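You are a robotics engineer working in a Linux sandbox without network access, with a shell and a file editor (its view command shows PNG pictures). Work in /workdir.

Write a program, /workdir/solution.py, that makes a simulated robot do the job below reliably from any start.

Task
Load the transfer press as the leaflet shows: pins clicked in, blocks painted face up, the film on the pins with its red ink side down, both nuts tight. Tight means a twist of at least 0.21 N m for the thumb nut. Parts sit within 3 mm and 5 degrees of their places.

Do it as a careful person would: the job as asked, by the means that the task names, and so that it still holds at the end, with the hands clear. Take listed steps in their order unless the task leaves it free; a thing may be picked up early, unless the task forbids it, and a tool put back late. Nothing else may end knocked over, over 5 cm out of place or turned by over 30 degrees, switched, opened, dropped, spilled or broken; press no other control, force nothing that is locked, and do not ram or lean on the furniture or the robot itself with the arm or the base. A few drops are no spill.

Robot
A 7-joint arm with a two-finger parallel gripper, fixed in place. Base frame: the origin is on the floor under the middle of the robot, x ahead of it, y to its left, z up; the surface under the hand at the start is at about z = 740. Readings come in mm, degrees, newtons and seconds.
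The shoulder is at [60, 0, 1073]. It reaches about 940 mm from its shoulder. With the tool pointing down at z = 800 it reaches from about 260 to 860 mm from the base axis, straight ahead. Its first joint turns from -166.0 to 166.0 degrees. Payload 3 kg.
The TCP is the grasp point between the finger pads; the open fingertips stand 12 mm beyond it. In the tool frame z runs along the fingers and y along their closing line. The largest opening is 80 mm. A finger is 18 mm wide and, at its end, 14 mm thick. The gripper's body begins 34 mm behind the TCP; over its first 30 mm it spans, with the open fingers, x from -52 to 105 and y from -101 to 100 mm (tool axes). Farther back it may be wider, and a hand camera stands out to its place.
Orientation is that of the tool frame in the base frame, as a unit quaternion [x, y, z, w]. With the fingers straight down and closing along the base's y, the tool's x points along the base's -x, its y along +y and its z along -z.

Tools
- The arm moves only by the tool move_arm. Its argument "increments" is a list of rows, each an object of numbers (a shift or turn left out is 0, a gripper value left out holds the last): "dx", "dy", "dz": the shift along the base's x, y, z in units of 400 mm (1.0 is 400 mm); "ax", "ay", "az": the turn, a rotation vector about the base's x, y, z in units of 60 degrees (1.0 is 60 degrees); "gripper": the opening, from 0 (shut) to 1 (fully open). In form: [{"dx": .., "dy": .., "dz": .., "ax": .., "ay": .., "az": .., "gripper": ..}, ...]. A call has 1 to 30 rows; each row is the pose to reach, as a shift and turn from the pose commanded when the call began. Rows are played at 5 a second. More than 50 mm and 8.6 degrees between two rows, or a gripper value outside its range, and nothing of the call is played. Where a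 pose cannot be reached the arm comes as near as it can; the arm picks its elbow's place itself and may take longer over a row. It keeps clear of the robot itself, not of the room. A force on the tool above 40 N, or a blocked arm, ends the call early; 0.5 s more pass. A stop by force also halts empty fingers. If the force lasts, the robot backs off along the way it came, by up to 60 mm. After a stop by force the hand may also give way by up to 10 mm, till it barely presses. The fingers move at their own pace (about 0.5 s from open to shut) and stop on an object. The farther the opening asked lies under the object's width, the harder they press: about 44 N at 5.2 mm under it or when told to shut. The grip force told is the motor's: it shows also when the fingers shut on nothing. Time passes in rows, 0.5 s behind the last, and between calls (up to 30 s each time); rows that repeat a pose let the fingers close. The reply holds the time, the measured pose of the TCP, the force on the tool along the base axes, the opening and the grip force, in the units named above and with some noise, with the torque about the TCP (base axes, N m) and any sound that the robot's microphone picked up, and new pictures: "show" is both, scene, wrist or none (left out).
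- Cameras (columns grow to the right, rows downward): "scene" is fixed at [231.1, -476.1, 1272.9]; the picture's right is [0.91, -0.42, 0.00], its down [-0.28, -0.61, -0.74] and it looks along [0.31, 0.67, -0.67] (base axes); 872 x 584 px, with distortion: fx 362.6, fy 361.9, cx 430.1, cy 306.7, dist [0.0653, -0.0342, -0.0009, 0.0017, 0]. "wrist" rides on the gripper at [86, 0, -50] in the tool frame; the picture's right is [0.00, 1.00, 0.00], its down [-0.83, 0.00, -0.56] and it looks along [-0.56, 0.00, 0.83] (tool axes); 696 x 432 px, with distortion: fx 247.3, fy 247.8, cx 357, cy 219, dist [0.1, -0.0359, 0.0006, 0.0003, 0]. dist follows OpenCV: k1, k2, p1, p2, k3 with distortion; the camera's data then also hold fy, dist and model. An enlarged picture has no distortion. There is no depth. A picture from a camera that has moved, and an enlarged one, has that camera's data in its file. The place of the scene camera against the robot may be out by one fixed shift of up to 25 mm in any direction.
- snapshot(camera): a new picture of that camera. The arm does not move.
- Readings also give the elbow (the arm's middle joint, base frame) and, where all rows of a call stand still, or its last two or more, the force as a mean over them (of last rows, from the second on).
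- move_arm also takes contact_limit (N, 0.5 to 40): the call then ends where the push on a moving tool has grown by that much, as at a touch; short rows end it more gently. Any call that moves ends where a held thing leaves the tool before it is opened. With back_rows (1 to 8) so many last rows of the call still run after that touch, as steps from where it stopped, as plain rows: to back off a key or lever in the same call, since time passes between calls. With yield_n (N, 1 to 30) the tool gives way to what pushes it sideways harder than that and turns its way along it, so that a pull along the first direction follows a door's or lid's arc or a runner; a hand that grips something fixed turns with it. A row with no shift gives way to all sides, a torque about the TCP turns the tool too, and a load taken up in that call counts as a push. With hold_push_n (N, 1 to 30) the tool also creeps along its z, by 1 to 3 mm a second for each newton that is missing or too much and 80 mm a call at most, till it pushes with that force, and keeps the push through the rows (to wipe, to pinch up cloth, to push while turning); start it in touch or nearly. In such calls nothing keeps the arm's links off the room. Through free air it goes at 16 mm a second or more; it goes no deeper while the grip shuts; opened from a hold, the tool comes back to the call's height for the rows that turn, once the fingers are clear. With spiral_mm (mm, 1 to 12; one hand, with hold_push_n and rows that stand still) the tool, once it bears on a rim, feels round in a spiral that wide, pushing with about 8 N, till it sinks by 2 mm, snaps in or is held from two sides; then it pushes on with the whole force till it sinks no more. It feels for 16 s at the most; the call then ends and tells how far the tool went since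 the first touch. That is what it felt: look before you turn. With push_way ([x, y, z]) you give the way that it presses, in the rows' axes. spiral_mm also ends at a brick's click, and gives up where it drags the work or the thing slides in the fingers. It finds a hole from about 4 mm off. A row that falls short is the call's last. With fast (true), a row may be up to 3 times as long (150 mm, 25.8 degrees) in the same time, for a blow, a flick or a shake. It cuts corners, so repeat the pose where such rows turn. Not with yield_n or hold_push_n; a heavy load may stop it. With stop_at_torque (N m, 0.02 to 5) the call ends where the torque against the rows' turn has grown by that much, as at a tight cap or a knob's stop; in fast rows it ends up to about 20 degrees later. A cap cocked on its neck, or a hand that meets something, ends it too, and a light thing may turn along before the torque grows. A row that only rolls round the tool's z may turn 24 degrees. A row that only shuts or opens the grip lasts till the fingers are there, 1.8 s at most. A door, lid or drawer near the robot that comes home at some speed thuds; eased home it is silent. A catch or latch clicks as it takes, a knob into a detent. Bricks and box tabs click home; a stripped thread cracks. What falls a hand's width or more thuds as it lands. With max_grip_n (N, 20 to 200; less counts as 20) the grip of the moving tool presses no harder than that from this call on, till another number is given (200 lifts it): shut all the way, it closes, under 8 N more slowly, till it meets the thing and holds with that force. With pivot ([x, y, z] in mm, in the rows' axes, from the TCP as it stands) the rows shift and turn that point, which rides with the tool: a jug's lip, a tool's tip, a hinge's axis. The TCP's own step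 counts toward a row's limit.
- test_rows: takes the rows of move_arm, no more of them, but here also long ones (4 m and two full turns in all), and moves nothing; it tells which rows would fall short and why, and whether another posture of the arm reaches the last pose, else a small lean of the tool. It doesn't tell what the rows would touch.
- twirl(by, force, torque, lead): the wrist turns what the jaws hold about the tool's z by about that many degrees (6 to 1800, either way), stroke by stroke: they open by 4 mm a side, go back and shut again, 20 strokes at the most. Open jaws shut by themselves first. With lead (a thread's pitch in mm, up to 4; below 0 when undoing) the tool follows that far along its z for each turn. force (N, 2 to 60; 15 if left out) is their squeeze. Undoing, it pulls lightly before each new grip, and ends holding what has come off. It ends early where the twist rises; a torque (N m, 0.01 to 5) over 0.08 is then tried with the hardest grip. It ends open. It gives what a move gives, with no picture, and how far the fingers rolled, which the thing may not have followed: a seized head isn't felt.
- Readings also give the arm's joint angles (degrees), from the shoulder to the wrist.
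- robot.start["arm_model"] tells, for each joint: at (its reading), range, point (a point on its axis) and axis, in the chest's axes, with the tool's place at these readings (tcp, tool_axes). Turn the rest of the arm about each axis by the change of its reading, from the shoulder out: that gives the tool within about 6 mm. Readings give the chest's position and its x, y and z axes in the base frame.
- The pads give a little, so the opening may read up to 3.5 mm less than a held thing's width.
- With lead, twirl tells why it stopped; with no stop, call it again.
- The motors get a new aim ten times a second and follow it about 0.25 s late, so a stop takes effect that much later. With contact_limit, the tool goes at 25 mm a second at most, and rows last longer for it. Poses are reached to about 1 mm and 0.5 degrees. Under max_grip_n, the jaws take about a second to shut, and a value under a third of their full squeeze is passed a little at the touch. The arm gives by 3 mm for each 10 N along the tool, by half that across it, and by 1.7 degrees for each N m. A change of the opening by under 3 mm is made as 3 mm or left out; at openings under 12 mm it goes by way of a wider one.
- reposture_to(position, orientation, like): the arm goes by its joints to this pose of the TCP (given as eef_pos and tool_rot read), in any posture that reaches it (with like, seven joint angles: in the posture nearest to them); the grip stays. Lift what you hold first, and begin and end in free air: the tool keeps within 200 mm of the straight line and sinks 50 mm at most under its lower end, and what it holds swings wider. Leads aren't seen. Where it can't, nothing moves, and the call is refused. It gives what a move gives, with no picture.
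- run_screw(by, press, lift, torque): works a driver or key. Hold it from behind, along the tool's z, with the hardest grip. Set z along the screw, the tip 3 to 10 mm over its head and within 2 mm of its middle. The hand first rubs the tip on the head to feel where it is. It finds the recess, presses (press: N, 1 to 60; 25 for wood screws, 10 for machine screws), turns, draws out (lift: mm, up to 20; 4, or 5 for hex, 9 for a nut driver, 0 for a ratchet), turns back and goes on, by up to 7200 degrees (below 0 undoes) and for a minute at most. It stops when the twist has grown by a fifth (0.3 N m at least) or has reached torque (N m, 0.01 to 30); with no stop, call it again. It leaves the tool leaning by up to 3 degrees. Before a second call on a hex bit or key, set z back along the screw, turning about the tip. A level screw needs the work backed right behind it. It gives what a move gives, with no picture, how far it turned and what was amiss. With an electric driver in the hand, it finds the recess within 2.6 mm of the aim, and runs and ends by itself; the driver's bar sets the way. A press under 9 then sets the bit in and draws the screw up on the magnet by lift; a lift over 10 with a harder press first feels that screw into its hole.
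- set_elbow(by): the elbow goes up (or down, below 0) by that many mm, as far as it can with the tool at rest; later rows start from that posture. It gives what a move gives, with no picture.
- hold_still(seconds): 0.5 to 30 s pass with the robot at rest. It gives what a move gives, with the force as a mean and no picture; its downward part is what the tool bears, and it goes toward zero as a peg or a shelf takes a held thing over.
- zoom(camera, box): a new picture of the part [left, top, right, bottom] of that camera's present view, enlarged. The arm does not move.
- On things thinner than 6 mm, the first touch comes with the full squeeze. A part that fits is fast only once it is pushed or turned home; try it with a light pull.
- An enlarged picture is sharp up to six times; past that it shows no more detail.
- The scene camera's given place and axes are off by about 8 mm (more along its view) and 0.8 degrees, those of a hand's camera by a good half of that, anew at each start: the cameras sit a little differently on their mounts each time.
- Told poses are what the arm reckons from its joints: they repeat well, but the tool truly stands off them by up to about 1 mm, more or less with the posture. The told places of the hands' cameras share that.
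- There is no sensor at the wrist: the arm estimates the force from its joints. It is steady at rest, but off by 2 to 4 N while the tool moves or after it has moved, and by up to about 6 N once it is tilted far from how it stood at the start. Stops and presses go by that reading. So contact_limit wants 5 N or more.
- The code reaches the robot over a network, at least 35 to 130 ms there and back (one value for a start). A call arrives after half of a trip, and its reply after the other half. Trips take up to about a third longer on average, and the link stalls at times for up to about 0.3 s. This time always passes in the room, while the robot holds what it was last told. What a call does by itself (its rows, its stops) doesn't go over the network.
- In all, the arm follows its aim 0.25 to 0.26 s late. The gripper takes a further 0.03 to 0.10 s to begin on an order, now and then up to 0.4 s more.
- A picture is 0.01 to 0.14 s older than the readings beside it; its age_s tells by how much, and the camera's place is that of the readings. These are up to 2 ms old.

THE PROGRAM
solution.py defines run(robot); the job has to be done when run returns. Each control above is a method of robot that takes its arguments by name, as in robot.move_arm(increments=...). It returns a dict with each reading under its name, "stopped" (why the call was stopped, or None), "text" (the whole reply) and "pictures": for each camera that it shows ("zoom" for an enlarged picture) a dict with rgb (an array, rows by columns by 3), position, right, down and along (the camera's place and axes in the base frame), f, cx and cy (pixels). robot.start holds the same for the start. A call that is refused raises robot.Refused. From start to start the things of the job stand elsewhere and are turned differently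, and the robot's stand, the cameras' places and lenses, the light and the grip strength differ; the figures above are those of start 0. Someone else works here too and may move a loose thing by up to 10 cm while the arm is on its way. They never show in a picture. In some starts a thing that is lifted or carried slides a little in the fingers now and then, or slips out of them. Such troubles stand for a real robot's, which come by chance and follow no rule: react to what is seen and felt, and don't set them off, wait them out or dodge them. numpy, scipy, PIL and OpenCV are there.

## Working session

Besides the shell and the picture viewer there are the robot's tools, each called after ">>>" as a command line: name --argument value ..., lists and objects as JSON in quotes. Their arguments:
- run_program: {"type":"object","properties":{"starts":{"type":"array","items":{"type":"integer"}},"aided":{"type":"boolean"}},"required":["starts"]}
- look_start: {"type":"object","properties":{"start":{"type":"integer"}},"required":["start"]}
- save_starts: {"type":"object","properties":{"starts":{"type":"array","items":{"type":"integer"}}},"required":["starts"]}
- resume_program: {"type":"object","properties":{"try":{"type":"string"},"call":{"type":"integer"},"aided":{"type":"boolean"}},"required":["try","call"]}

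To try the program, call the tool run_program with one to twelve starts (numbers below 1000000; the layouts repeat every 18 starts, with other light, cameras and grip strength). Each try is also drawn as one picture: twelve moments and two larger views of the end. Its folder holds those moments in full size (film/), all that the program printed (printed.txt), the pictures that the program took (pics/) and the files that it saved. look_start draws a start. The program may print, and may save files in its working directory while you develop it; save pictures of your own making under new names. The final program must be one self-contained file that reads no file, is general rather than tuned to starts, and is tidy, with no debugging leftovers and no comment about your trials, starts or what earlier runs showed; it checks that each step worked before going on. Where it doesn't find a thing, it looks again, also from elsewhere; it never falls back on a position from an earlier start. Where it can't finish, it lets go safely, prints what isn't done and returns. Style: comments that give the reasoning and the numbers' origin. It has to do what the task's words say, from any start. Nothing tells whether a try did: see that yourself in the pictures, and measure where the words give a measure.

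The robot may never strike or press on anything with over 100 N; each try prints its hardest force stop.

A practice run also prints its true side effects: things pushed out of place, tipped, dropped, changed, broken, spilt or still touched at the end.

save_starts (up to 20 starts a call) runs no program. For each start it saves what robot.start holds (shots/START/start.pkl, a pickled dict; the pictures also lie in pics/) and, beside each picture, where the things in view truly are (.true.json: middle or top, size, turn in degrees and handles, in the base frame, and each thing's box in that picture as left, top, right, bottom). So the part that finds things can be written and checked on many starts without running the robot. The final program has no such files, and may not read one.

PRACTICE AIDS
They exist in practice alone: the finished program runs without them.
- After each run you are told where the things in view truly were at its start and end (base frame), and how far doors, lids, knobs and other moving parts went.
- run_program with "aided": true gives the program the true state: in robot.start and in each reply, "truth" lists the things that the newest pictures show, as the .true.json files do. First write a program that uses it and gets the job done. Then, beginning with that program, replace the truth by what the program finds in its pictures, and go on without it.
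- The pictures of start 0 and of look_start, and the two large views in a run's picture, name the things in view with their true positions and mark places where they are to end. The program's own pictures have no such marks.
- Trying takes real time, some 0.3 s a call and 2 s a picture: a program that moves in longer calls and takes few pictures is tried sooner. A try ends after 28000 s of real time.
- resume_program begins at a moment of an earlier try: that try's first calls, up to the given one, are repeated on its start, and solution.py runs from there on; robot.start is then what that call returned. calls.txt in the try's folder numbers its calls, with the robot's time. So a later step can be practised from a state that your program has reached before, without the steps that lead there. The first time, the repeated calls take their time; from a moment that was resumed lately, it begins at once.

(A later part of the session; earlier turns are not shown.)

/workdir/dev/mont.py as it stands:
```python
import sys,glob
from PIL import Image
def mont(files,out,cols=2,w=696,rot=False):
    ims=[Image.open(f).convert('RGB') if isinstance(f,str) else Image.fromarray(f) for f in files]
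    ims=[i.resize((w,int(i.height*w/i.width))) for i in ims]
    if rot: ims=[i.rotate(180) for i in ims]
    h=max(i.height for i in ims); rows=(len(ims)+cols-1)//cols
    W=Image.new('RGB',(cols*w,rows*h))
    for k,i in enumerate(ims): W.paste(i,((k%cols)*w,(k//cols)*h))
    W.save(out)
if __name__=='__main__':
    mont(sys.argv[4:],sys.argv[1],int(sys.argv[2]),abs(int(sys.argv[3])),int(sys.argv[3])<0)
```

```bash
cd /workdir; cut -c1-200 runs/044_start99/dbg.txt | sed -n '139,250p'
```

```text
inspect 1 0.6 ('PIN', array([-370.01, -126.79,    6.99,  -48.09,    0.67,   -0.74,    0.  ]))
   pic 33
inspect 2 0.7 ('PIN', array([-370.02, -126.89,    7.05,  -47.95,    0.67,   -0.74,    0.  ]))
   pic 34
fallen 0.7 [-369.98 -126.89    7.15  -44.78    0.67   -0.74    0.  ]
   pic 35
pick second pin [-370.02 -126.89    7.05  -47.95    0.67   -0.74    0.  ] tool [-370.02 -126.89   15.72  -47.95   -0.12    0.13   -0.98] cost 3.33 open 25.0 
elbow [ 76.3  36.5  14.4 104.9  -6.9  36.8 -51.6]
confirm second pin 0.84 -0.07 [ 0.57  0.37 -0.  ]
   pic 36
  lower t623 tcp [-369.81 -126.32   15.6 ] F [1.  1.3 1.7] w 24.8 g 0.1 stop  | []
  grip t625 tcp [-369.81 -126.32   15.4 ] F [1.2 1.2 2. ] w 12.7 g 26.1 stop  | []
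  lift t626 tcp [-369.67 -126.61   30.3 ] F [ 0.   1.5 -1. ] w 12.7 g 26.3 stop  | []
put down second pin [-123.    -47.     47.   -110.     -0.34   -0.94    0.  ] tool [-123.    -47.     55.67 -110.      0.06    0.16   -0.98] 33.72
cross 1 0 14.01 15 126
STOP call 297 move_arm stopped in row 1: the held thing left the tool; the commanded pose is  tcp [ 76.9 641.4 788.3] J [ 90.  38.  -1. 113.   2.  18.   0.] F [0.  2.1 0.4]
TROUBLE second pin a move ended early (stopped in row 1: the held thing left the tool; the commanded pose is now the measured one)
LOST second pin [-369.84 -126.32   39.75  -41.62    0.67   -0.74    0.  ]
review 0.78 [-0.1  -0.1  -0.06  0.  ]
inspect 1 0.76 ('PIN', array([-367.91, -121.4 ,    6.98,  -33.72,    0.83,   -0.56,    0.  ]))
   pic 37
inspect 2 0.75 ('PIN', array([-367.89, -121.3 ,    6.89,  -33.87,    0.83,   -0.56,    0.  ]))
   pic 38
inspect 1 0.69 ('PIN', array([-367.54, -121.24,    6.98,  -33.83,    0.83,   -0.56,    0.  ]))
   pic 39
inspect 2 0.71 ('PIN', array([-367.61, -121.23,    7.  ,  -33.76,    0.83,   -0.56,    0.  ]))
   pic 40
pick second pin [-367.61 -121.23    7.    -33.76    0.83   -0.56    0.  ] tool [-367.61 -121.23   15.67  -33.76   -0.14    0.1    -0.98] cost 3.33 open 25.0 
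confirm second pin 0.82 -0.06 [0.07 0.46 0.04]
   pic 41
  lower t675 tcp [-367.62 -120.31   15.9 ] F [1.3 0.7 1. ] w 24.6 g 0.2 stop  | []
  grip t677 tcp [-367.48 -120.31   16.  ] F [1.2 0.4 1.3] w 12.7 g 25.6 stop  | []
  lift t678 tcp [-367.12 -120.81   30.7 ] F [-0.1  1.2 -0.8] w 12.7 g 26.7 stop  | []
put down second pin [-123.    -47.     47.   -110.     -0.34   -0.94    0.  ] tool [-123.    -47.     55.67 -110.      0.06    0.16   -0.98] 33.4
cross 1 0 15.37 14 127
held second pin 0.86 (0, 0, 0) [-0.03  0.12 -0.18] [ 0.04 -0.23 -0.06]
   pic 42
  lower t692 tcp [-123.4   -46.59   56.  ] F [0.7 0.4 2.4] w 12.7 g 26.1 stop stopped in row 15: the force on the tool changed by as much  | []
elbow [ 83.6  27.3 -17.3 126.1   0.7  20.7  42.8]
inspect 1 0.69 ('PIN', array([-125.48,  -45.85,   46.99, -110.28,   -0.35,   -0.94,    0.  ]))
   pic 43
inspect 2 0.68 ('PIN', array([-126.25,  -45.56,   46.99, -109.82,   -0.34,   -0.94,    0.  ]))
   pic 44
fallen 0.65 [-125.5   -45.96   48.54   63.75   -0.35   -0.94   -0.03]
   pic 45
pick second pin [-126.25  -45.56   46.99 -109.82   -0.34   -0.94    0.  ] tool [-129.98  -55.91   54.92   70.18    0.31    0.86   -0.41] cost 22.0 open 25.0 
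confirm second pin 0.79 -0.22 [-0.41 -0.5  -0.03]
   pic 46
  lower t735 tcp [-129.7   -56.56   54.8 ] F [2.2 2.6 1.3] w 24.6 g 0.0 stop  | []
  grip t736 tcp [-129.7   -56.56   54.8 ] F [2.2 2.5 1.3] w 13.2 g 26.3 stop  | []
  lift t738 tcp [-129.42  -56.56   70.3 ] F [ 2.1  1.6 -1.2] w 13.2 g 25.8 stop  | []
via 50.0
cross 1 0 15.14 25 142
STOP call 367 move_arm stopped in row 22: the held thing left the tool; the commanded pose is tcp [438.1 428.5 837.1] J [ 46.  24.   4. 135.   9.   2. -25.] F [0.  1.6 0.7]
TROUBLE second pin a move ended early (stopped in row 22: the held thing left the tool; the commanded pose is now the measured one)
LOST second pin [ 34.63 -15.03  85.6  108.52  -0.08   0.06   1.  ]
review 0.76 [-0.15  0.11 -0.09 -0.  ]
novel press (0.022, [11.0, -15.0, 46.0])
inspect 1 0.59 ('PIN', array([ 12.38, -14.62,  47.01, 176.01,  -1.  ,   0.07,   0.  ]))
   pic 47
inspect 2 0.36 ('PIN', array([ 11.16, -14.36,  47.  , 173.18,  -0.99,   0.12,   0.  ]))
   pic 48
inspect 3 0.45 ('PIN', array([ 14.  , -15.45,  46.99, 176.26,  -1.  ,   0.07,   0.  ]))
   pic 49
fallen 0.5 [  13.46  -14.65   50.6  -166.9    -0.94    0.06   -0.33]
   pic 50
novel gap
elbow [  23.1   19.8   27.   125.3  -31.3   19.2 -149.5]
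novel (-10, -135, 0)
novel (-10, -135, 60)
novel (230, -120, 0) (0.005, [196.0, -163.0, 8.0])
novel (230, -120, 60) (0.006, [194.0, -164.0, 8.0])
novel (305, 90, 0)
novel (305, 90, 60)
novel (-265, -115, 0)
novel (-265, -115, 60)
novel (-305, 135, 0)
elbow [  67.9   46.6   18.7   66.7  -35.7   63.6 -100. ]
novel (-305, 135, 60)
inspect 1 0 None
   pic 51
inspect 2 0 None
   pic 52
fallen 0.1 [ 200.43 -156.57   18.15  -51.05    0.03    0.02   -1.  ]
   pic 53
elbow [ 79.8  33.4   6.3  81.7  -9.8  84.1 -16.8]
tints []
lump [380.79 -27.14   8.  ] 0.3 PIN
inspect 1 0.19 ('PIN', array([381.86, -29.38,   7.  , -90.67,  -0.01,  -1.  ,   0.  ]))
   pic 54
inspect 2 0.12 ('PIN', array([388.07, -12.42,   7.  ,  -0.72,   1.  ,  -0.01,   0.  ]))
   pic 55
lump [329.86 -92.3    8.  ] 0.26 PIN
inspect 1 0.24 ('PIN', array([340.06, -83.35,   7.  , -98.67,  -0.15,  -0.99,   0.  ]))
   pic 56
inspect 2 0 None
   pic 57
lump [-295.38  -85.14   23.9 ] 0.19 PIN
inspect 1 0.12 ('PIN', array([-314.85,  -85.51,   22.9 , -165.55,   -0.97,   -0.25,    0.  ]))
   pic 58
elbow [  44.8   26.9   29.1  134.1  -14.2    5.8 -201.4]
inspect 2 0.1 ('PIN', array([-314.16,  -84.09,   22.9 ,   11.4 ,    0.98,    0.2 ,    0.  ]))
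   pic 59
lump [-104.26 -184.68   23.9 ] 0 None
inspect 1 0 None
   pic 60
inspect 2 0 None
   pic 61
lump [-312.28   98.21   23.9 ] 0 None
inspect 1 0 None
   pic 62
inspect 2 0 None
```

```bash
cd /workdir; cat src/55_parts.py; sed -n 1,95p src/30_models.py
```

```text
# ---------------------------------------------------------------------------------------------
# Finding the loose parts.
# ---------------------------------------------------------------------------------------------

def lowest(solids):
    return (solids.poses[:, 2, 3] - solids.extent(np.tile(Z, (len(solids.round), 1, 1)))[:, 0]).min()


def near(solids, point, reach):
    gaps = solids.gaps(Solids([rod(1, (point[2] - 1, point[2] + 1), *point[:2])]))
    return Solids(itertools.compress(solids, gaps < reach))


def lay(shape, at, floor):
    """The pose raised or lowered until the thing just touches the height `floor`."""
    return shift(z=floor - lowest(shape.solids.moved(at))) @ at


def tilt(at):
    return angle_between(at[:3, 2], Z)


def rests(shape, *ways):
    """Poses of a thing on a floor at z = 0; each way is a tilt and the headings to try."""
    return shape, [lay(shape, turn(Z, yaw) @ turn(Y, tip), 0) for tip, yaws in ways for yaw in yaws]


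SMALL = (PIN, COLLAR, NUT)
# The ways that things lie, the usual ones first. Discs also stand on their rim or lean on a neighbour.
RESTS = [rests(COLLAR, (0, [0])), rests(NUT, (0, [0]), (180, [0])), rests(PIN, (90, range(0, 360, 5))),
         rests(NUT, (35, range(0, 360, 15))), rests(COLLAR, (90, range(0, 180, 6))),
         rests(NUT, (90, range(0, 360, 8)), (145, range(0, 360, 15))), rests(COLLAR, (35, range(0, 360, 20))),
         *(rests(shape, (0, range(0, 180, 2))) for shape in (BLOCK, PLATEN, BOARD, HOLDER))]


def floor_at(solids, point):
    """The height of the highest broad and level top under a point; 0 beyond the bench."""
    local = np.einsum("sji,sj->si", solids.poses[:, :3, :3], point - solids.poses[:, :3, 3])
    halves = solids.halves[:, :2]
    under = (np.abs(local[:, :2]) < halves).all(1) & (halves.min(1) > 20) & (solids.poses[:, 2, 2] > 0.999)
    return round((solids.poses[under, 2, 3] + solids.halves[under, 2]).max(initial=0), 1)


def clashes(shape, at, known):
    """Whether a thing would be inside another. The solids have no holes, so pegs and studs are left out."""
    mine, others = (Solids(solid for solid in solids if not solid[2] or solid[1][0] > 5)
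                    for solids in (shape.solids.moved(at), known))
    return mine.gaps(others).min() < -3.5


def fits_in(shape, at, known):
    """Whether a thing could lie there: on a floor, and not inside anything else."""
    return abs(lowest(shape.solids.moved(at)) - floor_at(known, at[:3, 3])) < 3 and not clashes(shape, at, known)


def floors_near(known, place, reach):
    """The floors at the bench's height or above it; none is higher than the loaded press."""
    floors = {floor_at(known, point) for point in patch(shift(*place), reach)}
    return {floor for floor in floors if BENCH_Z - 1 < floor < BENCH_Z + 85}


def come_to_rest(views, shape, at, blockers, reach):
    """Fit a thing that touches a floor. Within 12 degrees of lying square, it does lie square."""
    floor = lowest(shape.solids.moved(at))
    if abs(tilt(at) - 90 * round(tilt(at) / 90)) > 12:
        at = lay(shape, fit(views, shape, at, (3, 3, 0.5, 10, 10, 10), reach, blockers)[0], floor)
    square = 90 * round(tilt(at) / 90)
    if abs(tilt(at) - square) > 12:
        return fit(views, shape, at, (3, 3, 0.7, 5, 5, 5), reach / 2, blockers)
    axis = (turn(Z, heading(at[:3, 2])) @ turn(Y, square))[:3, 2]
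    at = lay(shape, pose((swing(at[:3, 2], axis) @ at)[:3, :3], at[:3, 3]), floor)
    return fit(views, shape, at, (3, 3, 0.3, 0, 0, 5), reach, blockers)


def verdict(views, shape, at, known):
    """The support of a pose in several views. They disagree by up to 1 mm, so each may shift it a little."""
    shares = [len(visible_edges(view, shape, at, known)) + 1 for view in views]
    return np.average([fit([view], shape, at, (0.6, 0.6, 0, 0, 0, 1), 1.2, known)[1] for view in views], weights=shares)


def polish(views, shape, at, known):
    """The best pose, with its support, close to a rough one."""
    mm, step = (0.3, 1.5) if shape in SMALL else (0.7, 0.5)
    found = []
    # A pin's pegs differ by 2 mm in thickness only, so it is tried both ways round.
    for flip in (0, 180) if shape is PIN else (0,):
        guesses = [about(at[:3, 3], turn(Z, flip + step * k)) @ at for k in range(-3, 4)]
        rest, score = come_to_rest(views, shape, search(views, shape, guesses, 8 * mm, mm, 1)[0][1], known, 2.5 * mm)
        found.append((rest, verdict(views, shape, rest, known) if len(views) > 1 else score))
    return max(found, key=lambda f: f[1])


Sighting = collections.namedtuple("Sighting", "support shape at")


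def identify(views, place, reach, shapes, known):
    """The best Sighting of one of the shapes within `reach` of a place on a floor."""
    best = Sighting(0, None, None)
    for shape, ways in RESTS:
        if shape in shapes and best.support < 0.8:
            # A thing that lies beside a higher floor may seem to be on it, and the other way round.
            floors = floors_near(known, place, 10) if shape in SMALL else {BENCH_Z}
            rough = [found for floor in floors for found in search(
                views, shape, [shift(*place[:2], floor) @ way for way in ways], reach,
                0.5 if shape in SMALL else 1.2, min(len(ways), 4))]
            for _, at in sorted(rough, key=lambda f: -f[0])[:4]:
                at, score = polish(views, shape, at, known)
                if score > best.support and fits_in(shape, at, known):
                    best = Sighting(score, shape, at)
                if best.support > 0.8:
                    break
    return best


def identify_fallen(views, guess, reach, shape, known):
    """The best Sighting of a thing that may have come to lie anyhow, at or near a guessed pose.
    It takes two views at least."""
    # With 30 pixels to the thing's radius, these steps leave its outline two pixels off at most.
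    mm, place = max(0.7, shape.radius / 30), guess[:3, 3]
    tips = [turn(Y, tip) for tip in range(0, 181, 15)] if shape in SMALL else [
        turn(axis, tip) for axis in (X, Y) for tip in range(-90, 91, 15)]
    ways = [turn(Z, yaw) @ way for way in (lay(shape, tip, 0) for tip in tips) for yaw in range(0, 360, 6)]
    rough = (at for floor in floors_near(known, place, shape.radius)
             for _, at in search(views, shape, [shift(*place[:2], floor) @ way for way in ways], reach, mm, 8))
    best, bearers = Sighting(0, None, None), Solids(solid for solid in known if solid[0][2, 2] > 0.999)
    for start in itertools.chain([guess], rough):
        # A pin's pegs are nearly alike, so it is tried both ways round.
        for at in (start, start @ turn(Y, 180)) if shape is PIN else (start,):
            for width in (4 * mm, 2 * mm):
                at = fit(views, shape, at, (width, width, 2 * width, 8, 8, 5), width, known)[0]
            # It has to lie on something level; the highest such place is on the studs.
            if (shape.solids.moved(at).gaps(bearers).min() < 4 and at[2, 3] < BENCH_Z + 125
                    and not clashes(shape, at, known)):
                best = max(best, Sighting(verdict(views, shape, at, known), shape, at), key=lambda s: s.support)
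        if best.support > 0.8:
            break
    return best


def best_views(views, points, known, count):
    """The views that show most of the points, and show them largest."""
    shares = [(view.sees(points) & ~known.hide(points, view.eye)).mean() for view in views]
    order = np.argsort([-share ** 2 * view.scale(points[0]) for share, view in zip(shares, views)])
    return [views[i] for i in order[:count] if shares[i] > 0.3]


def lumps(views, frame, half, floors, known, radius=NUT.radius):
    """Places in a patch where edges crowd that nothing known accounts for, as (density, place),
    the densest first. `radius` is that of the thing sought."""
    found, mm = [], max(1.3, radius / 30)
    size = int(radius / mm) + 1
    disc = cv2.getStructuringElement(cv2.MORPH_ELLIPSE, (2 * size + 1,) * 2).astype(np.float32)
    for floor in floors:
        edges = seen = 0
        for view in views:
            maps, valid, grid = view.edges(shift(z=floor + 8 - frame[2, 3]) @ frame, half, mm, floor, known)
            # Squared, since stains and soft shadows have many faint edges.
            edges, seen = edges + np.square(maps), seen + valid
        seen = cv2.filter2D(seen.astype(np.float32), -1, disc) + 0.3 * disc.sum()
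        edges = np.array([np.maximum(cv2.filter2D(e, -1, disc), 0) / seen for e in edges])
        # Edges that run at right angles to one another count most: a mere line has none.
        density = (np.sqrt(edges * np.roll(edges, DIRECTIONS // 2, 0)) + edges / 2).mean(0) * size / 14
        for v, u in np.argwhere((density == cv2.dilate(density, disc.astype(np.uint8))) & (density > 0.004)):
            r = size * 2 // 3
            around = np.s_[max(0, v - r):v + r + 1, max(0, u - r):u + r + 1]
            weight = np.maximum(density[around] - density[v, u] / 2, 0)
            found.append((density[v, u], np.average(grid[around].reshape(-1, 3), 0, weight.ravel())))
    return sorted(found, key=lambda f: -f[0])


def landing(view, point, known):
    """Where the line of sight through a point comes within 8 mm of something under it."""
    points = np.array([view.at_height(point, z) for z in BENCH_Z + np.arange(100, 7, -2)])
    return points[np.r_[known.hide(points - 8 * Z, points)[:-1], True].argmax()]


def find_large(views, shape, tiles, reach, known, tries):
    """Sightings of a large thing on the bench within `reach` of the tiles' middles, the best first."""
    ways = next(ways for kind, ways in RESTS if kind is shape)
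    rough = []
    for tile in tiles:
        seeing = best_views(views, patch(shift(*tile), reach / 2, z=18), Solids(), 3)
        if seeing:
            rough += search(seeing, shape, [shift(*tile) @ way for way in ways], reach, 2.0, 4, 25, known)
    chosen = []
    for _, at in sorted(rough, key=lambda f: -f[0]):
        if len(chosen) < tries and fits_in(shape, at, known) and all(distance(at, other) > 6 for other in chosen):
            chosen.append(at)
    found = []
    for at in chosen:
        # Far-apart views disagree by a mm or two, so each one judges for itself.
        fits = [polish([view], shape, at, known) for view in best_views(views, apply(at, shape.edges[:, :3]), known, 2)]
        if fits:
            found.append(Sighting(np.mean([f[1] for f in fits]), shape, max(fits, key=lambda f: f[1])[0]))
    return sorted(found, key=lambda f: -f.support)


def tint(view, points):
    """The colour of a face as the logarithms of green and blue over red, which no shade changes."""
    colours = view.colours(points)
    colour = np.median(colours, 0) + 5 if len(colours) else np.ones(3)
    return np.log(colour[1:] / colour[0])


def side_in_sight(view, at):
    """From 1 where the eye is square over a flat thing's top to -1 where it is square under it."""
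    return unit(apply(inv(at), view.eye))[2]


def green_up(views, film):
    """The film's edges are the same both ways up, but its tab is green on top and red on the ink side."""
    view = max(views, key=lambda view: abs(side_in_sight(view, film)))
    green = tint(view, patch(film @ shift(y=-53), 90, 15))[0]
    return film if green * side_in_sight(view, film) > 0 else film @ turn(Y, 180)


# ---------------------------------------------------------------------------------------------
# The things of the job, as measured in enlarged pictures. The press frame has its origin on the
# bench under the middle of the press, x along it to the right, y towards the leaflet, z up.
# ---------------------------------------------------------------------------------------------

BENCH_Z = 740.0
BED = 40.0                                   # top of the press
POCKET_X = {"white block": -66.0, "yellow block": 0.0, "blue block": 66.0}     # the order in the leaflet's step 3
POCKET_Y = -11.0
PIN_HOLES = [(-50.0, 44.0), (50.0, 44.0)]
STUDS = [(-119.0, -11.0), (119.0, -11.0)]
STUD_TOP = 98.5


def make_press():
    solids = [box((-135, 135), (-59, 59), (0, BED))]
    edges = [rectangle((-135, 135), (-59, 59), BED, 5)]
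    for x in POCKET_X.values():
        outer_x, outer_y = (x - 26.2, x + 26.2), (POCKET_Y - 38.7, POCKET_Y + 38.7)
        # The rim's outer top edge, and the foot of the chamfer inside it.
        edges += [rectangle(outer_x, outer_y, 46.2, 4),
                  rectangle((x - 23.3, x + 23.3), (POCKET_Y - 35.9, POCKET_Y + 35.9), 44.3, 4)]
        for s in (-1, 1):
            solids += [box((x + s * 24.5, x + s * 26.2), outer_y, (BED, 46.2)),
                       box(outer_x, (POCKET_Y + s * 37, POCKET_Y + s * 38.7), (BED, 46.2))]
    edges += [ring(4.3, BED, 20, *hole) for hole in PIN_HOLES]
    edges += [ring(2.95, STUD_TOP, 16, *stud) for stud in STUDS]
    solids += [rod(3.95, (BED, STUD_TOP - 1.5), *stud) for stud in STUDS]
    return Shape(solids, edges, [rod(3.9, (46, STUD_TOP - 3), *stud) for stud in STUDS], 2.5)


PRESS = make_press()

# The leaflet leans back at 58 degrees right behind the press; the wall is behind that.
ROOM = Solids([(shift(0, 72, 4) @ turn(X, 58) @ shift(0, 155, -20), (212, 157, 20), False),
               box((-210, 210), (72, 266), (0, 5)),
               box((-400, 1500), (-215, 254), (-40, 0))])
WALL = Solids([box((-1500, 1500), (265, 400), (-700, 1500))])

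# A pin's z runs from the thick peg to the thin one; its origin is the middle of the body.
PIN = Shape([rod(7, (-9, 9)), rod(4, (-18.7, -9)), rod(3, (9, 17.7)), rod(2.75, (-20, -9)), rod(1.8, (9, 19))],
            [ring(7, -9, 32), ring(7, 9, 32), ring(2.75, -20, 14), ring(1.8, 19, 10)],
            [rod(7, (-9, 9)), rod(4, (-18, -9)), rod(3, (9, 17))], 0.8)
# The others have their origin in the middle of their height. The nut's boss is towards -z.
COLLAR = Shape([rod(12, (-5, 5))], [ring(r, z, n) for z in (-4.8, 4.8) for r, n in ((11.9, 48), (4.5, 24))],
               [rod(12, (-4, 4))])
NUT = Shape([rod(15.6, (-3.2, 8)), rod(9, (-8, -3.2))],
            [ring(15.6, 8, 56), ring(15.6, -3.2, 56), ring(9, -8, 28), ring(4.25, 8, 24), ring(4.25, -8, 24)],
            [rod(16, (-2, 6))])
BLOCK = Shape([box((-22.4, 22.4), (-34.9, 34.9), (-9, 9))], [cage((-22.4, 22.4), (-34.9, 34.9), (-8.5, 9), 2.5)])
# From close by, the lower edge of its 4 mm of paint can be clearer than the top edge, and be taken for it.
HELD_BLOCK = Shape(BLOCK.solids, [BLOCK.edges, rectangle((-22.4, 22.4), (-34.9, 34.9), 5, 2.5)])
PLATEN = Shape([box((-134, 134), (-41, 41), (-21, -3.5)), box((-34.5, 34.5), (-10, 10), (-3.5, 21))],
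               [rectangle((-134, 134), (-40.8, 40.8), -3.5, 5), cage((-34.5, 34.5), (-10, 10), (-3.5, 19), 3),
                ring(4.7, -3.5, 24, -119), ring(4.7, -3.5, 24, 119)])
BOARD = Shape([box((-80, 80), (-60, 60), (-8, 8))], [rectangle((-80, 80), (-60, 60), 8, 4)])
HOLDER = Shape([box((-106, 106), (-35, 35), (-16, -6)), box((-106, 106), (-7, 7), (-6, 16))],
               [rectangle((-106, 106), (-35, 35), -6, 4), rectangle((-106, 106), (-7, 7), 16, 4)])
# The film lies in its x-y plane with the holes towards +y and the red side towards -z.
FILM_HOLE_Y = 60.0
FILM = Shape([box((-100, 100), (-73, 73), (-1, 1))],
             [edges for z in (-1, 1) for edges in (
                 rectangle((-100.2, 100.2), (-73, 73), z, 6), rectangle((-98, 98), (-70.6, -35), z, 3),
                 rectangle((-92, 92), (-32.7, 43), z, 6))])
IN_SLOT = shift(z=67) @ turn(X, -90)         # its pose in the holder, holes down


# ---------------------------------------------------------------------------------------------
# The hand, in the tool frame (outlined from the fixed camera), and its camera.
# ---------------------------------------------------------------------------------------------

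MOUNT = pose(np.array([[0, -0.8267, -0.5626], [1, 0, 0], [0, -0.5626, 0.8267]]), (86.2, 0, -50.7))
MOUNT[:3, :3] = Rotation.from_matrix(MOUNT[:3, :3]).as_matrix()
DOWN = pose(np.diag([-1.0, 1, -1]))          # fingers down, the camera on the side of -x
TIP = 12.8                                   # how far the fingertips stand beyond the TCP
PALM = Solids([box((-22, 22), (-103, 103), (-60, -34)), box((-30, 30), (-104, 104), (-132, -60)),
               box((-52, -30), (-18, 18), (-87, -47)),
               (MOUNT @ shift(0, 0, -13), (15, 13, 13), False), box((30, 85), (-6, 6), (-103, -68)),
               rod(46, (-215, -112)), box((-42, 42), (-92, 0), (-160, -118))])


def fingers(opening):
    """Each finger is a pad 14 mm thick and a shank that stands out to 26 mm."""
    inner = opening / 2
    return Solids(part for s in (-1, 1) for part in (
        box((-9, 9), (s * inner, s * (inner + 14)), (-10, TIP)),
        box((-10, 10), (s * (inner + 4), s * (inner + 20)), (-20, -10)),
        box((-11, 11), (s * (inner + 8), s * (inner + 27)), (-37, -20))))


def jaws(opening):
    """The room that the pads sweep as they shut."""
    return Solids([box((-9, 9), (-opening / 2, opening / 2), (-10, TIP))])
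```

```bash
cd /workdir; python3 dev/mont.py /tmp/m.png 2 600 runs/044_start99/h47.jpg runs/044_start99/h48.jpg runs/044_start99/h49.jpg runs/044_start99/h50.jpg
```

```text
(no output)
```

View /tmp/m.png

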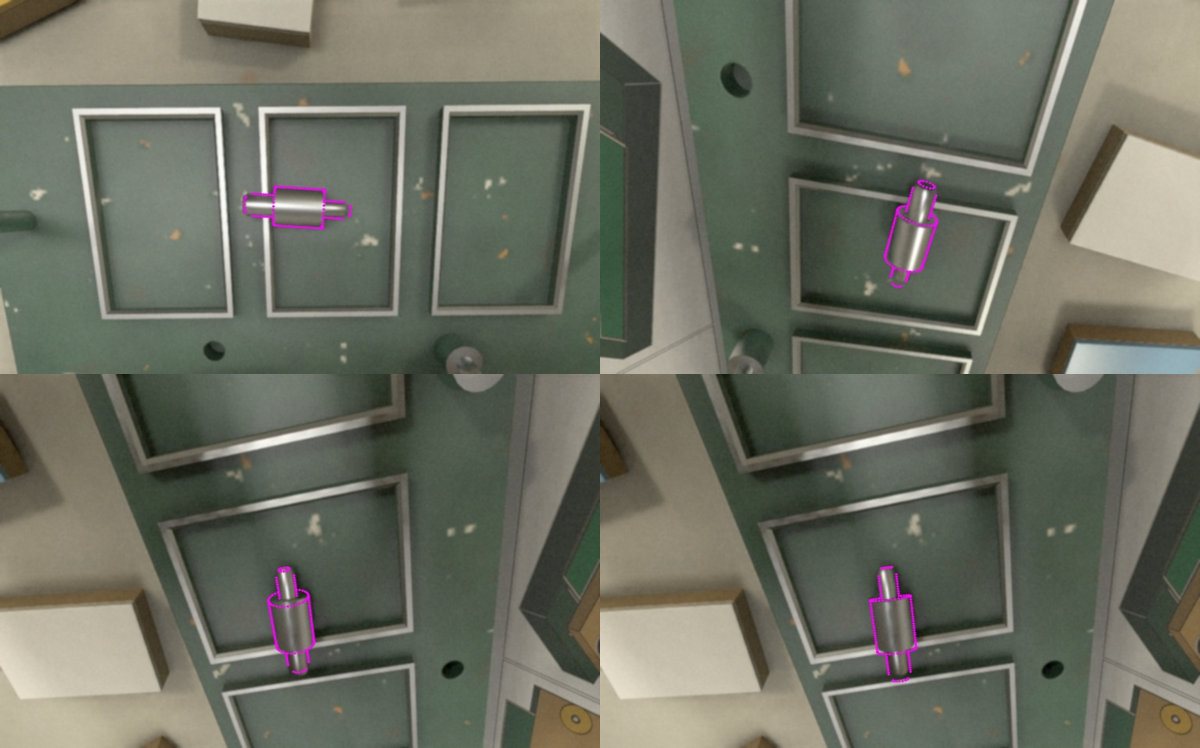

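```bash
cd /workdir; cat src/20_vision.py; cat dev/load.py; ls runs/044_start99/pics | sed -n '55,75p'
```

```text
# ---------------------------------------------------------------------------------------------
# Seeing. Things are found by matching the edges of their models, which no light changes;
# colour only says where to look and which thing it is.
# ---------------------------------------------------------------------------------------------

def sample(image, uv):
    flat = np.asarray(uv, np.float32).reshape(-1, uv.shape[-2] if uv.ndim > 2 else 1, 2)
    out = cv2.remap(image, flat, None, cv2.INTER_LINEAR, borderMode=cv2.BORDER_REPLICATE)
    return out.reshape(uv.shape[:-1] + image.shape[2:])


class View:
    """A picture with its camera. `correction` takes the told camera pose to the true one."""

    def __init__(self, picture, correction=np.eye(4), blockers=Solids()):
        axes = np.c_[picture["right"], picture["down"], picture["along"]]
        self.told = pose(Rotation.from_matrix(axes).as_matrix(), picture["position"])
        self.camera = self.told @ correction
        self.focal = np.array([picture["f"], picture.get("fy", picture["f"])])
        self.centre = np.array([picture["cx"], picture["cy"]]) - 0.5
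        self.dist = np.asarray(picture.get("dist", np.zeros(5)), float)
        self.image = cv2.GaussianBlur(np.asarray(picture["rgb"], np.float32), (0, 0), 0.8)
        self.size = np.array(self.image.shape[1::-1])
        self.blockers = blockers
        self.tool = self.subject = None      # the hand's pose, and the patch that it was looking at
        self.before = None                   # an earlier view from the same place

    @property
    def eye(self):
        return self.camera[:3, 3]

    def pixels(self, local):
        """Pixels of points in the camera's frame; far outside the picture if they are behind it."""
        x, y = np.moveaxis(local[..., :2] / np.maximum(local[..., 2:], 1e-3), -1, 0)
        k1, k2, p1, p2, _ = self.dist
        # The lens polynomial folds back beyond the picture's corners, so it is held there.
        r2 = np.minimum(x * x + y * y, 2.6)
        gain = 1 + k1 * r2 + k2 * r2 * r2
        bent = np.stack([x * gain + 2 * p1 * x * y + p2 * (r2 + 2 * x * x),
                         y * gain + 2 * p2 * x * y + p1 * (r2 + 2 * y * y)], -1)
        return np.clip(bent * self.focal + self.centre, -1e4, 1e4)

    def project(self, points):
        return self.pixels(apply(inv(self.camera), points))

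    def inside(self, uv, margin=2):
        return ((uv >= margin) & (uv <= self.size - 1 - margin)).all(-1)

    def frame_round(self, points):
        """The box of pixels that takes in the points; enlarged pictures are sharp up to six times."""
        uv = np.clip(self.project(points), 0, self.size)
        half = np.maximum((uv.max(0) - uv.min(0)) / 2, self.size / 12)
        middle = np.clip((uv.max(0) + uv.min(0)) / 2, half, self.size - half)
        return [int(v) for v in (*middle - half, *middle + half)]

    def sees(self, points):
        return self.inside(self.project(points)) & ~self.blockers.hide(points, self.eye)

    def colours(self, points):
        return sample(self.image, self.project(points)[:, None])[self.sees(points), 0]

    def scale(self, point):
        """Pixels per mm at a point."""
        return self.focal[0] / max(apply(inv(self.camera), point)[2], 1.0)

    def plan(self, frame, half, mm):
        """The picture laid onto the x-y plane of `frame`, +-half wide; where it is valid; its points."""
        xs, ys = (np.arange(-int(h / mm), int(h / mm) + 1) * mm for h in half)
        grid = apply(frame, np.stack([*np.meshgrid(xs, ys), np.zeros((len(ys), len(xs)))], -1))
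        uv = self.project(grid)
        coarser = self.scale(frame[:3, 3]) * mm
        image = cv2.GaussianBlur(self.image, (0, 0), min(coarser, 8) / 2.5) if coarser > 1.5 else self.image
        return sample(image, uv), self.inside(uv), grid

    def at_height(self, points, z):
        """Where the lines of sight through the points are at height z."""
        rays = points - self.eye
        return self.eye + rays * (z - self.eye[2]) / rays[..., 2:]

    def bare(self, grid, floor, known):
        """Where a plan shows nothing but that floor and what may lie on it, as far as is known."""
        coarse = self.at_height(grid[::3, ::3], floor + 1)
        points = coarse.reshape(-1, 3)
        bare = known.hide(points - 2 * Z, points) & ~(known + self.blockers).hide(points, self.eye)
        bare = cv2.resize(bare.reshape(coarse.shape[:2]).astype(np.float32), grid.shape[1::-1])
        return cv2.erode(bare, np.ones((3, 3), np.uint8)) > 0.99

    def edges(self, frame, half, mm, floor, known):
        """A plan's edge maps, where they are valid, and its points. With `known`, only the bare
        floor is valid; with an earlier view, only the edges that are new count."""
        image, valid, grid = self.plan(frame, half, mm)
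        if known:
            valid &= self.bare(grid, floor, known)
        if not self.before:
            return edge_maps(image, valid), valid, grid
        earlier, covered, _ = self.before.plan(frame, half, mm)
        valid &= covered
        return [np.maximum(new - cv2.dilate(old, np.ones((3, 3), np.uint8)), 0)
                for new, old in zip(edge_maps(image, valid), edge_maps(earlier, valid))], valid, grid


# A step in colour of a twentieth of the brightness per pixel counts as half an edge.
HALF_EDGE = 0.05
DIRECTIONS = 12


def edge_maps(image, valid):
    """For each direction, how clearly an edge with that normal passes by each pixel (0 to 1)."""
    dx, dy = (cv2.Sobel(image, cv2.CV_32F, *order, scale=1 / 8) for order in ((1, 0), (0, 1)))
    xx, xy, yy = (dx * dx).mean(2), (dx * dy).mean(2), (dy * dy).mean(2)
    level = cv2.GaussianBlur(image.mean(2), (0, 0), 2) + 25
    valid = cv2.erode(valid.astype(np.uint8), np.ones((3, 3), np.uint8))
    maps = []
    for a in np.arange(DIRECTIONS) * np.pi / DIRECTIONS:
        across = np.cos(a) ** 2 * xx + np.sin(2 * a) * xy + np.sin(a) ** 2 * yy
        along = np.maximum(xx + yy - across, 0)
        step = np.maximum(np.sqrt(np.maximum(across, 0)) - 1.5 * np.sqrt(along), 0) / level
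        maps.append(cv2.GaussianBlur((valid * step / (step + HALF_EDGE)).astype(np.float32), (0, 0), 0.7))
    return maps


def match(view, shape, guesses, span, mm, known):
    """Slide each guess level by +-span steps of mm. For each guess and step, returns the sum of the
    edges under its outline, and how many of the outline's samples are in sight."""
    outlines = []
    for guess in guesses:
        rows = shape.outline(guess, view.eye)
        rows = rows[::1 + len(rows) // 110]
        outlines.append(apply(guess, [rows[:, :3], rows[:, :3] + 0.2 * rows[:, 3:]]))
    middle = np.r_[guesses[0][:2, 3], np.median(np.concatenate([o[0, :, 2] for o in outlines]))]
    outlines = [(view.at_height(o, middle[2]) - middle)[..., :2] / mm for o in outlines]
    margin = int(min(max(np.abs(o).max(initial=0) for o in outlines), 400)) + 2
    maps, valid, _ = view.edges(shift(*middle), ((span + margin) * mm + 1e-6,) * 2, mm,
                                lowest(shape.solids.moved(guesses[0])), known)
    size = 2 * span + 1
    edges, sighted = np.zeros((2, len(guesses), size, size), np.float32)
    for i, (points, ahead) in enumerate(outlines):
        normals = np.arctan2(*(ahead - points).T[::-1]) + np.pi / 2
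        bins = np.round(normals / np.pi * DIRECTIONS).astype(int) % DIRECTIONS
        for j, ((u, v), k) in enumerate(zip(np.round(points).astype(int).clip(-margin, margin) + margin, bins)):
            edges[i] += maps[k][v:v + size, u:u + size]
            if j % 7 == 0:
                sighted[i] += valid[v:v + size, u:u + size]
        sighted[i] *= len(points) / max(1, np.ceil(len(points) / 7))
    return edges, sighted


def search(views, shape, guesses, reach, mm, keep=3, apart=0, known=None):
    """The (merit, pose) pairs that match edges best when the guesses slide level by +-reach.

    They are different guesses, or with `apart` places at least that far from one another."""
    span, gap = int(reach / mm), int(apart / mm)
    edges, sighted = sum(np.array(match(view, shape, guesses, span, mm, known)) for view in views)
    # A glimpse of a few samples proves little, hence the extra count below the line.
    merits = edges / (sighted + 25)
    found = []
    for _ in range(keep):
        i, v, u = np.unravel_index(merits.argmax(), merits.shape)
        found.append((merits[i, v, u], shift((u - span) * mm, (v - span) * mm) @ guesses[i]))
        merits[np.s_[:, max(0, v - gap):v + gap, max(0, u - gap):u + gap] if apart else i] = 0
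    return found


def seek_edges(view, points, tangents, reach):
    """Look across each model edge, +-reach pixels, for the picture's edge.

    Returns the pixel found, the edge's normal there, and how clear the edge is (0 to 1)."""
    uv = view.project(points)
    along = unit(view.project(points + 0.2 * tangents) - uv)
    normal = along[:, ::-1] * (1, -1)
    offsets = np.arange(-np.ceil(reach) - 2, np.ceil(reach) + 2.1, 0.5)
    strips = [sample(view.image, (uv + side * along)[:, None] + offsets[:, None] * normal[:, None])
              for side in (-2, 0, 2)]
    profile = sum(strips) / 3
    level = cv2.blur(profile.mean(2), (9, 1))[:, 2:-2] + 25
    step = np.sqrt(((profile[:, 4:] - profile[:, :-4]) ** 2).mean(2)) / 2
    sideways = np.sqrt(((strips[2] - strips[0])[:, 2:-2] ** 2).mean(2)) / 4
    offsets = offsets[2:-2]
    clear = np.maximum(step - sideways, 0) / level
    clear = clear / (clear + HALF_EDGE / 2)
    peak = (step[:, 1:-1] >= step[:, :-2]) & (step[:, 1:-1] > step[:, 2:])
    merit = clear[:, 1:-1] * peak * np.exp(-(offsets[1:-1] / reach) ** 2)
    rows, k = np.arange(len(uv)), merit.argmax(1) + 1
    before, top, after = step[rows, k - 1], step[rows, k], step[rows, k + 1]
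    offset = offsets[k] + 0.25 * np.clip((after - before) / np.maximum(2 * top - before - after, 1e-6), -1, 1)
    return uv + offset[:, None] * normal, normal, clear[rows, k] * (merit.max(1) > 0)


def visible_edges(view, shape, at, blockers):
    rows = shape.outline(at, view.eye, blockers + view.blockers)
    return rows[view.inside(view.project(apply(at, rows[:, :3])), 4)]


def adjust(views, shape, model, freedom, reach, blockers=Solids(), rounds=7):
    """Find the parameters that lay a shape's edges onto those in the pictures.

    model(x) gives the thing's pose and each view's camera pose. `freedom` is how far each
    parameter may be expected to stray from zero; `reach` is the first search width in mm.
    Returns the parameters and their standard errors."""
    freedom = np.asarray(freedom, float)
    free = np.flatnonzero(freedom)
    x, error = np.zeros(len(freedom)), freedom.copy()
    for k in range(rounds):
        at, cameras = model(x)
        matches = []
        for i, (view, camera) in enumerate(zip(views, cameras)):
            view.camera = camera
            rows = visible_edges(view, shape, at, blockers)
            if len(rows):
                width = np.clip(reach * view.scale(at[:3, 3]) * 0.6 ** k, 1.5, 40)
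                found = seek_edges(view, apply(at, rows[:, :3]), rows[:, 3:] @ at[:3, :3].T, width)
                matches.append((i, rows[:, :3], *found, np.full(len(rows), width)))
        if not matches:
            break

        def misses(values):
            at, cameras = model(values)
            return np.concatenate([((views[i].pixels(apply(inv(cameras[i]) @ at, points)) - uv) * normal).sum(1)
                                   for i, points, uv, normal, _, _ in matches])

        clear, width = (np.concatenate([m[j] for m in matches]) for j in (4, 5))
        miss = misses(x)
        slopes = np.stack([(misses(x + 0.01 * np.eye(len(x))[j]) - miss) / 0.01 for j in free], 1)
        move = np.zeros(len(free))
        for tighten in (0.7, 0.5, 0.35):
            # Neighbouring samples share their errors, so each is trusted to two pixels only.
            weight = clear ** 2 / (1 + ((miss + slopes @ move) / (tighten * width)) ** 2) ** 2 / 4
            normal_matrix = slopes.T @ (slopes * weight[:, None]) + np.diag(freedom[free] ** -2)
            move = -np.linalg.solve(normal_matrix, slopes.T @ (weight * miss) + x[free] / freedom[free] ** 2)
        x[free] += move
        error[free] = np.sqrt(np.diag(np.linalg.inv(normal_matrix)))
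    for view, camera in zip(views, model(x)[1]):
        view.camera = camera
    return x, error


def support(views, shape, at, blockers=Solids()):
    """The share of a thing's visible edges that the pictures bear out, within 1.5 pixels or 0.4 mm."""
    marks = []
    for view in views:
        rows = visible_edges(view, shape, at, blockers)
        if len(rows):
            points = apply(at, rows[:, :3])
            slack = max(1.5, 0.4 * view.scale(at[:3, 3]))
            uv, _, clear = seek_edges(view, points, rows[:, 3:] @ at[:3, :3].T, 1.3 * slack)
            miss = np.linalg.norm(uv - view.project(points), axis=1)
            marks.append(np.clip(2 * clear - 0.3, 0, 1) * np.exp(-(miss / slack) ** 4))
    marks = np.concatenate(marks) if marks else np.zeros(0)
    # A handful of samples proves nothing, hence the extra count below the line.
    return marks.sum() / (len(marks) + 5)


def fit(views, shape, guess, freedom, reach=2.0, blockers=Solids(), axes=None):
    """Refine a pose; returns it with its support. `freedom` is given in `axes` (default: level)."""
    frame = pose(np.eye(3) if axes is None else axes[:3, :3], guess[:3, 3])
    cameras = [view.camera for view in views]

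    def model(x):
        return frame @ twist(x) @ inv(frame) @ guess, cameras

    at = model(adjust(views, shape, model, freedom, reach, blockers)[0])[0]
    return at, support(views, shape, at, blockers)


def best_fit(views, shape, guesses, *settings, enough=0.85):
    """The best fit from several guesses; the likeliest come first, and a good fit ends the search."""
    best = (guesses[0], 0.0)
    for guess in guesses:
        if best[1] < enough:
            best = max(best, fit(views, shape, guess, *settings), key=lambda f: f[1])
    return best
import glob,sys,json,pickle
import numpy as np, cv2
from PIL import Image
np.set_printoptions(precision=2,suppress=True,linewidth=200)
sys.path.insert(0,'/workdir/dev')
from mont import mont
for _f in sorted(glob.glob('/workdir/src/*.py')): exec(compile(open(_f).read(),_f,'exec'))
def loadpic(f):
    d=json.load(open(f[:-4]+'.json')); d['rgb']=np.array(Image.open(f).convert('RGB')); return d
def draw(view,items,up=1,gamma=.7):
    im=(255*(np.clip(view.image,0,255)/255)**gamma).astype('u1'); im=cv2.resize(im,None,fx=up,fy=up,interpolation=cv2.INTER_CUBIC)
    for it in items:
        shape,at=it[:2]; col=it[2] if len(it)>2 else (255,0,255)
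        rows=visible_edges(view,shape,at,it[3] if len(it)>3 else Solids())
        for u,v in view.project(apply(at,rows[:,:3])):
            cv2.circle(im,(int(((u+.5)*up-.5)*16),int(((v+.5)*up-.5)*16)),14,col,-1,cv2.LINE_AA,4)
    return im
1003_zoom.json
1003_zoom.png
1007_zoom.json
1007_zoom.png
1011_zoom.json
1011_zoom.png
1017_zoom.json
1017_zoom.png
1020_zoom.json
1020_zoom.png
1024_zoom.json
1024_zoom.png
1028_zoom.json
1028_zoom.png
102_zoom.json
102_zoom.png
1033_zoom.json
1033_zoom.png
1040_zoom.json
1040_zoom.png
1043_zoom.json
```

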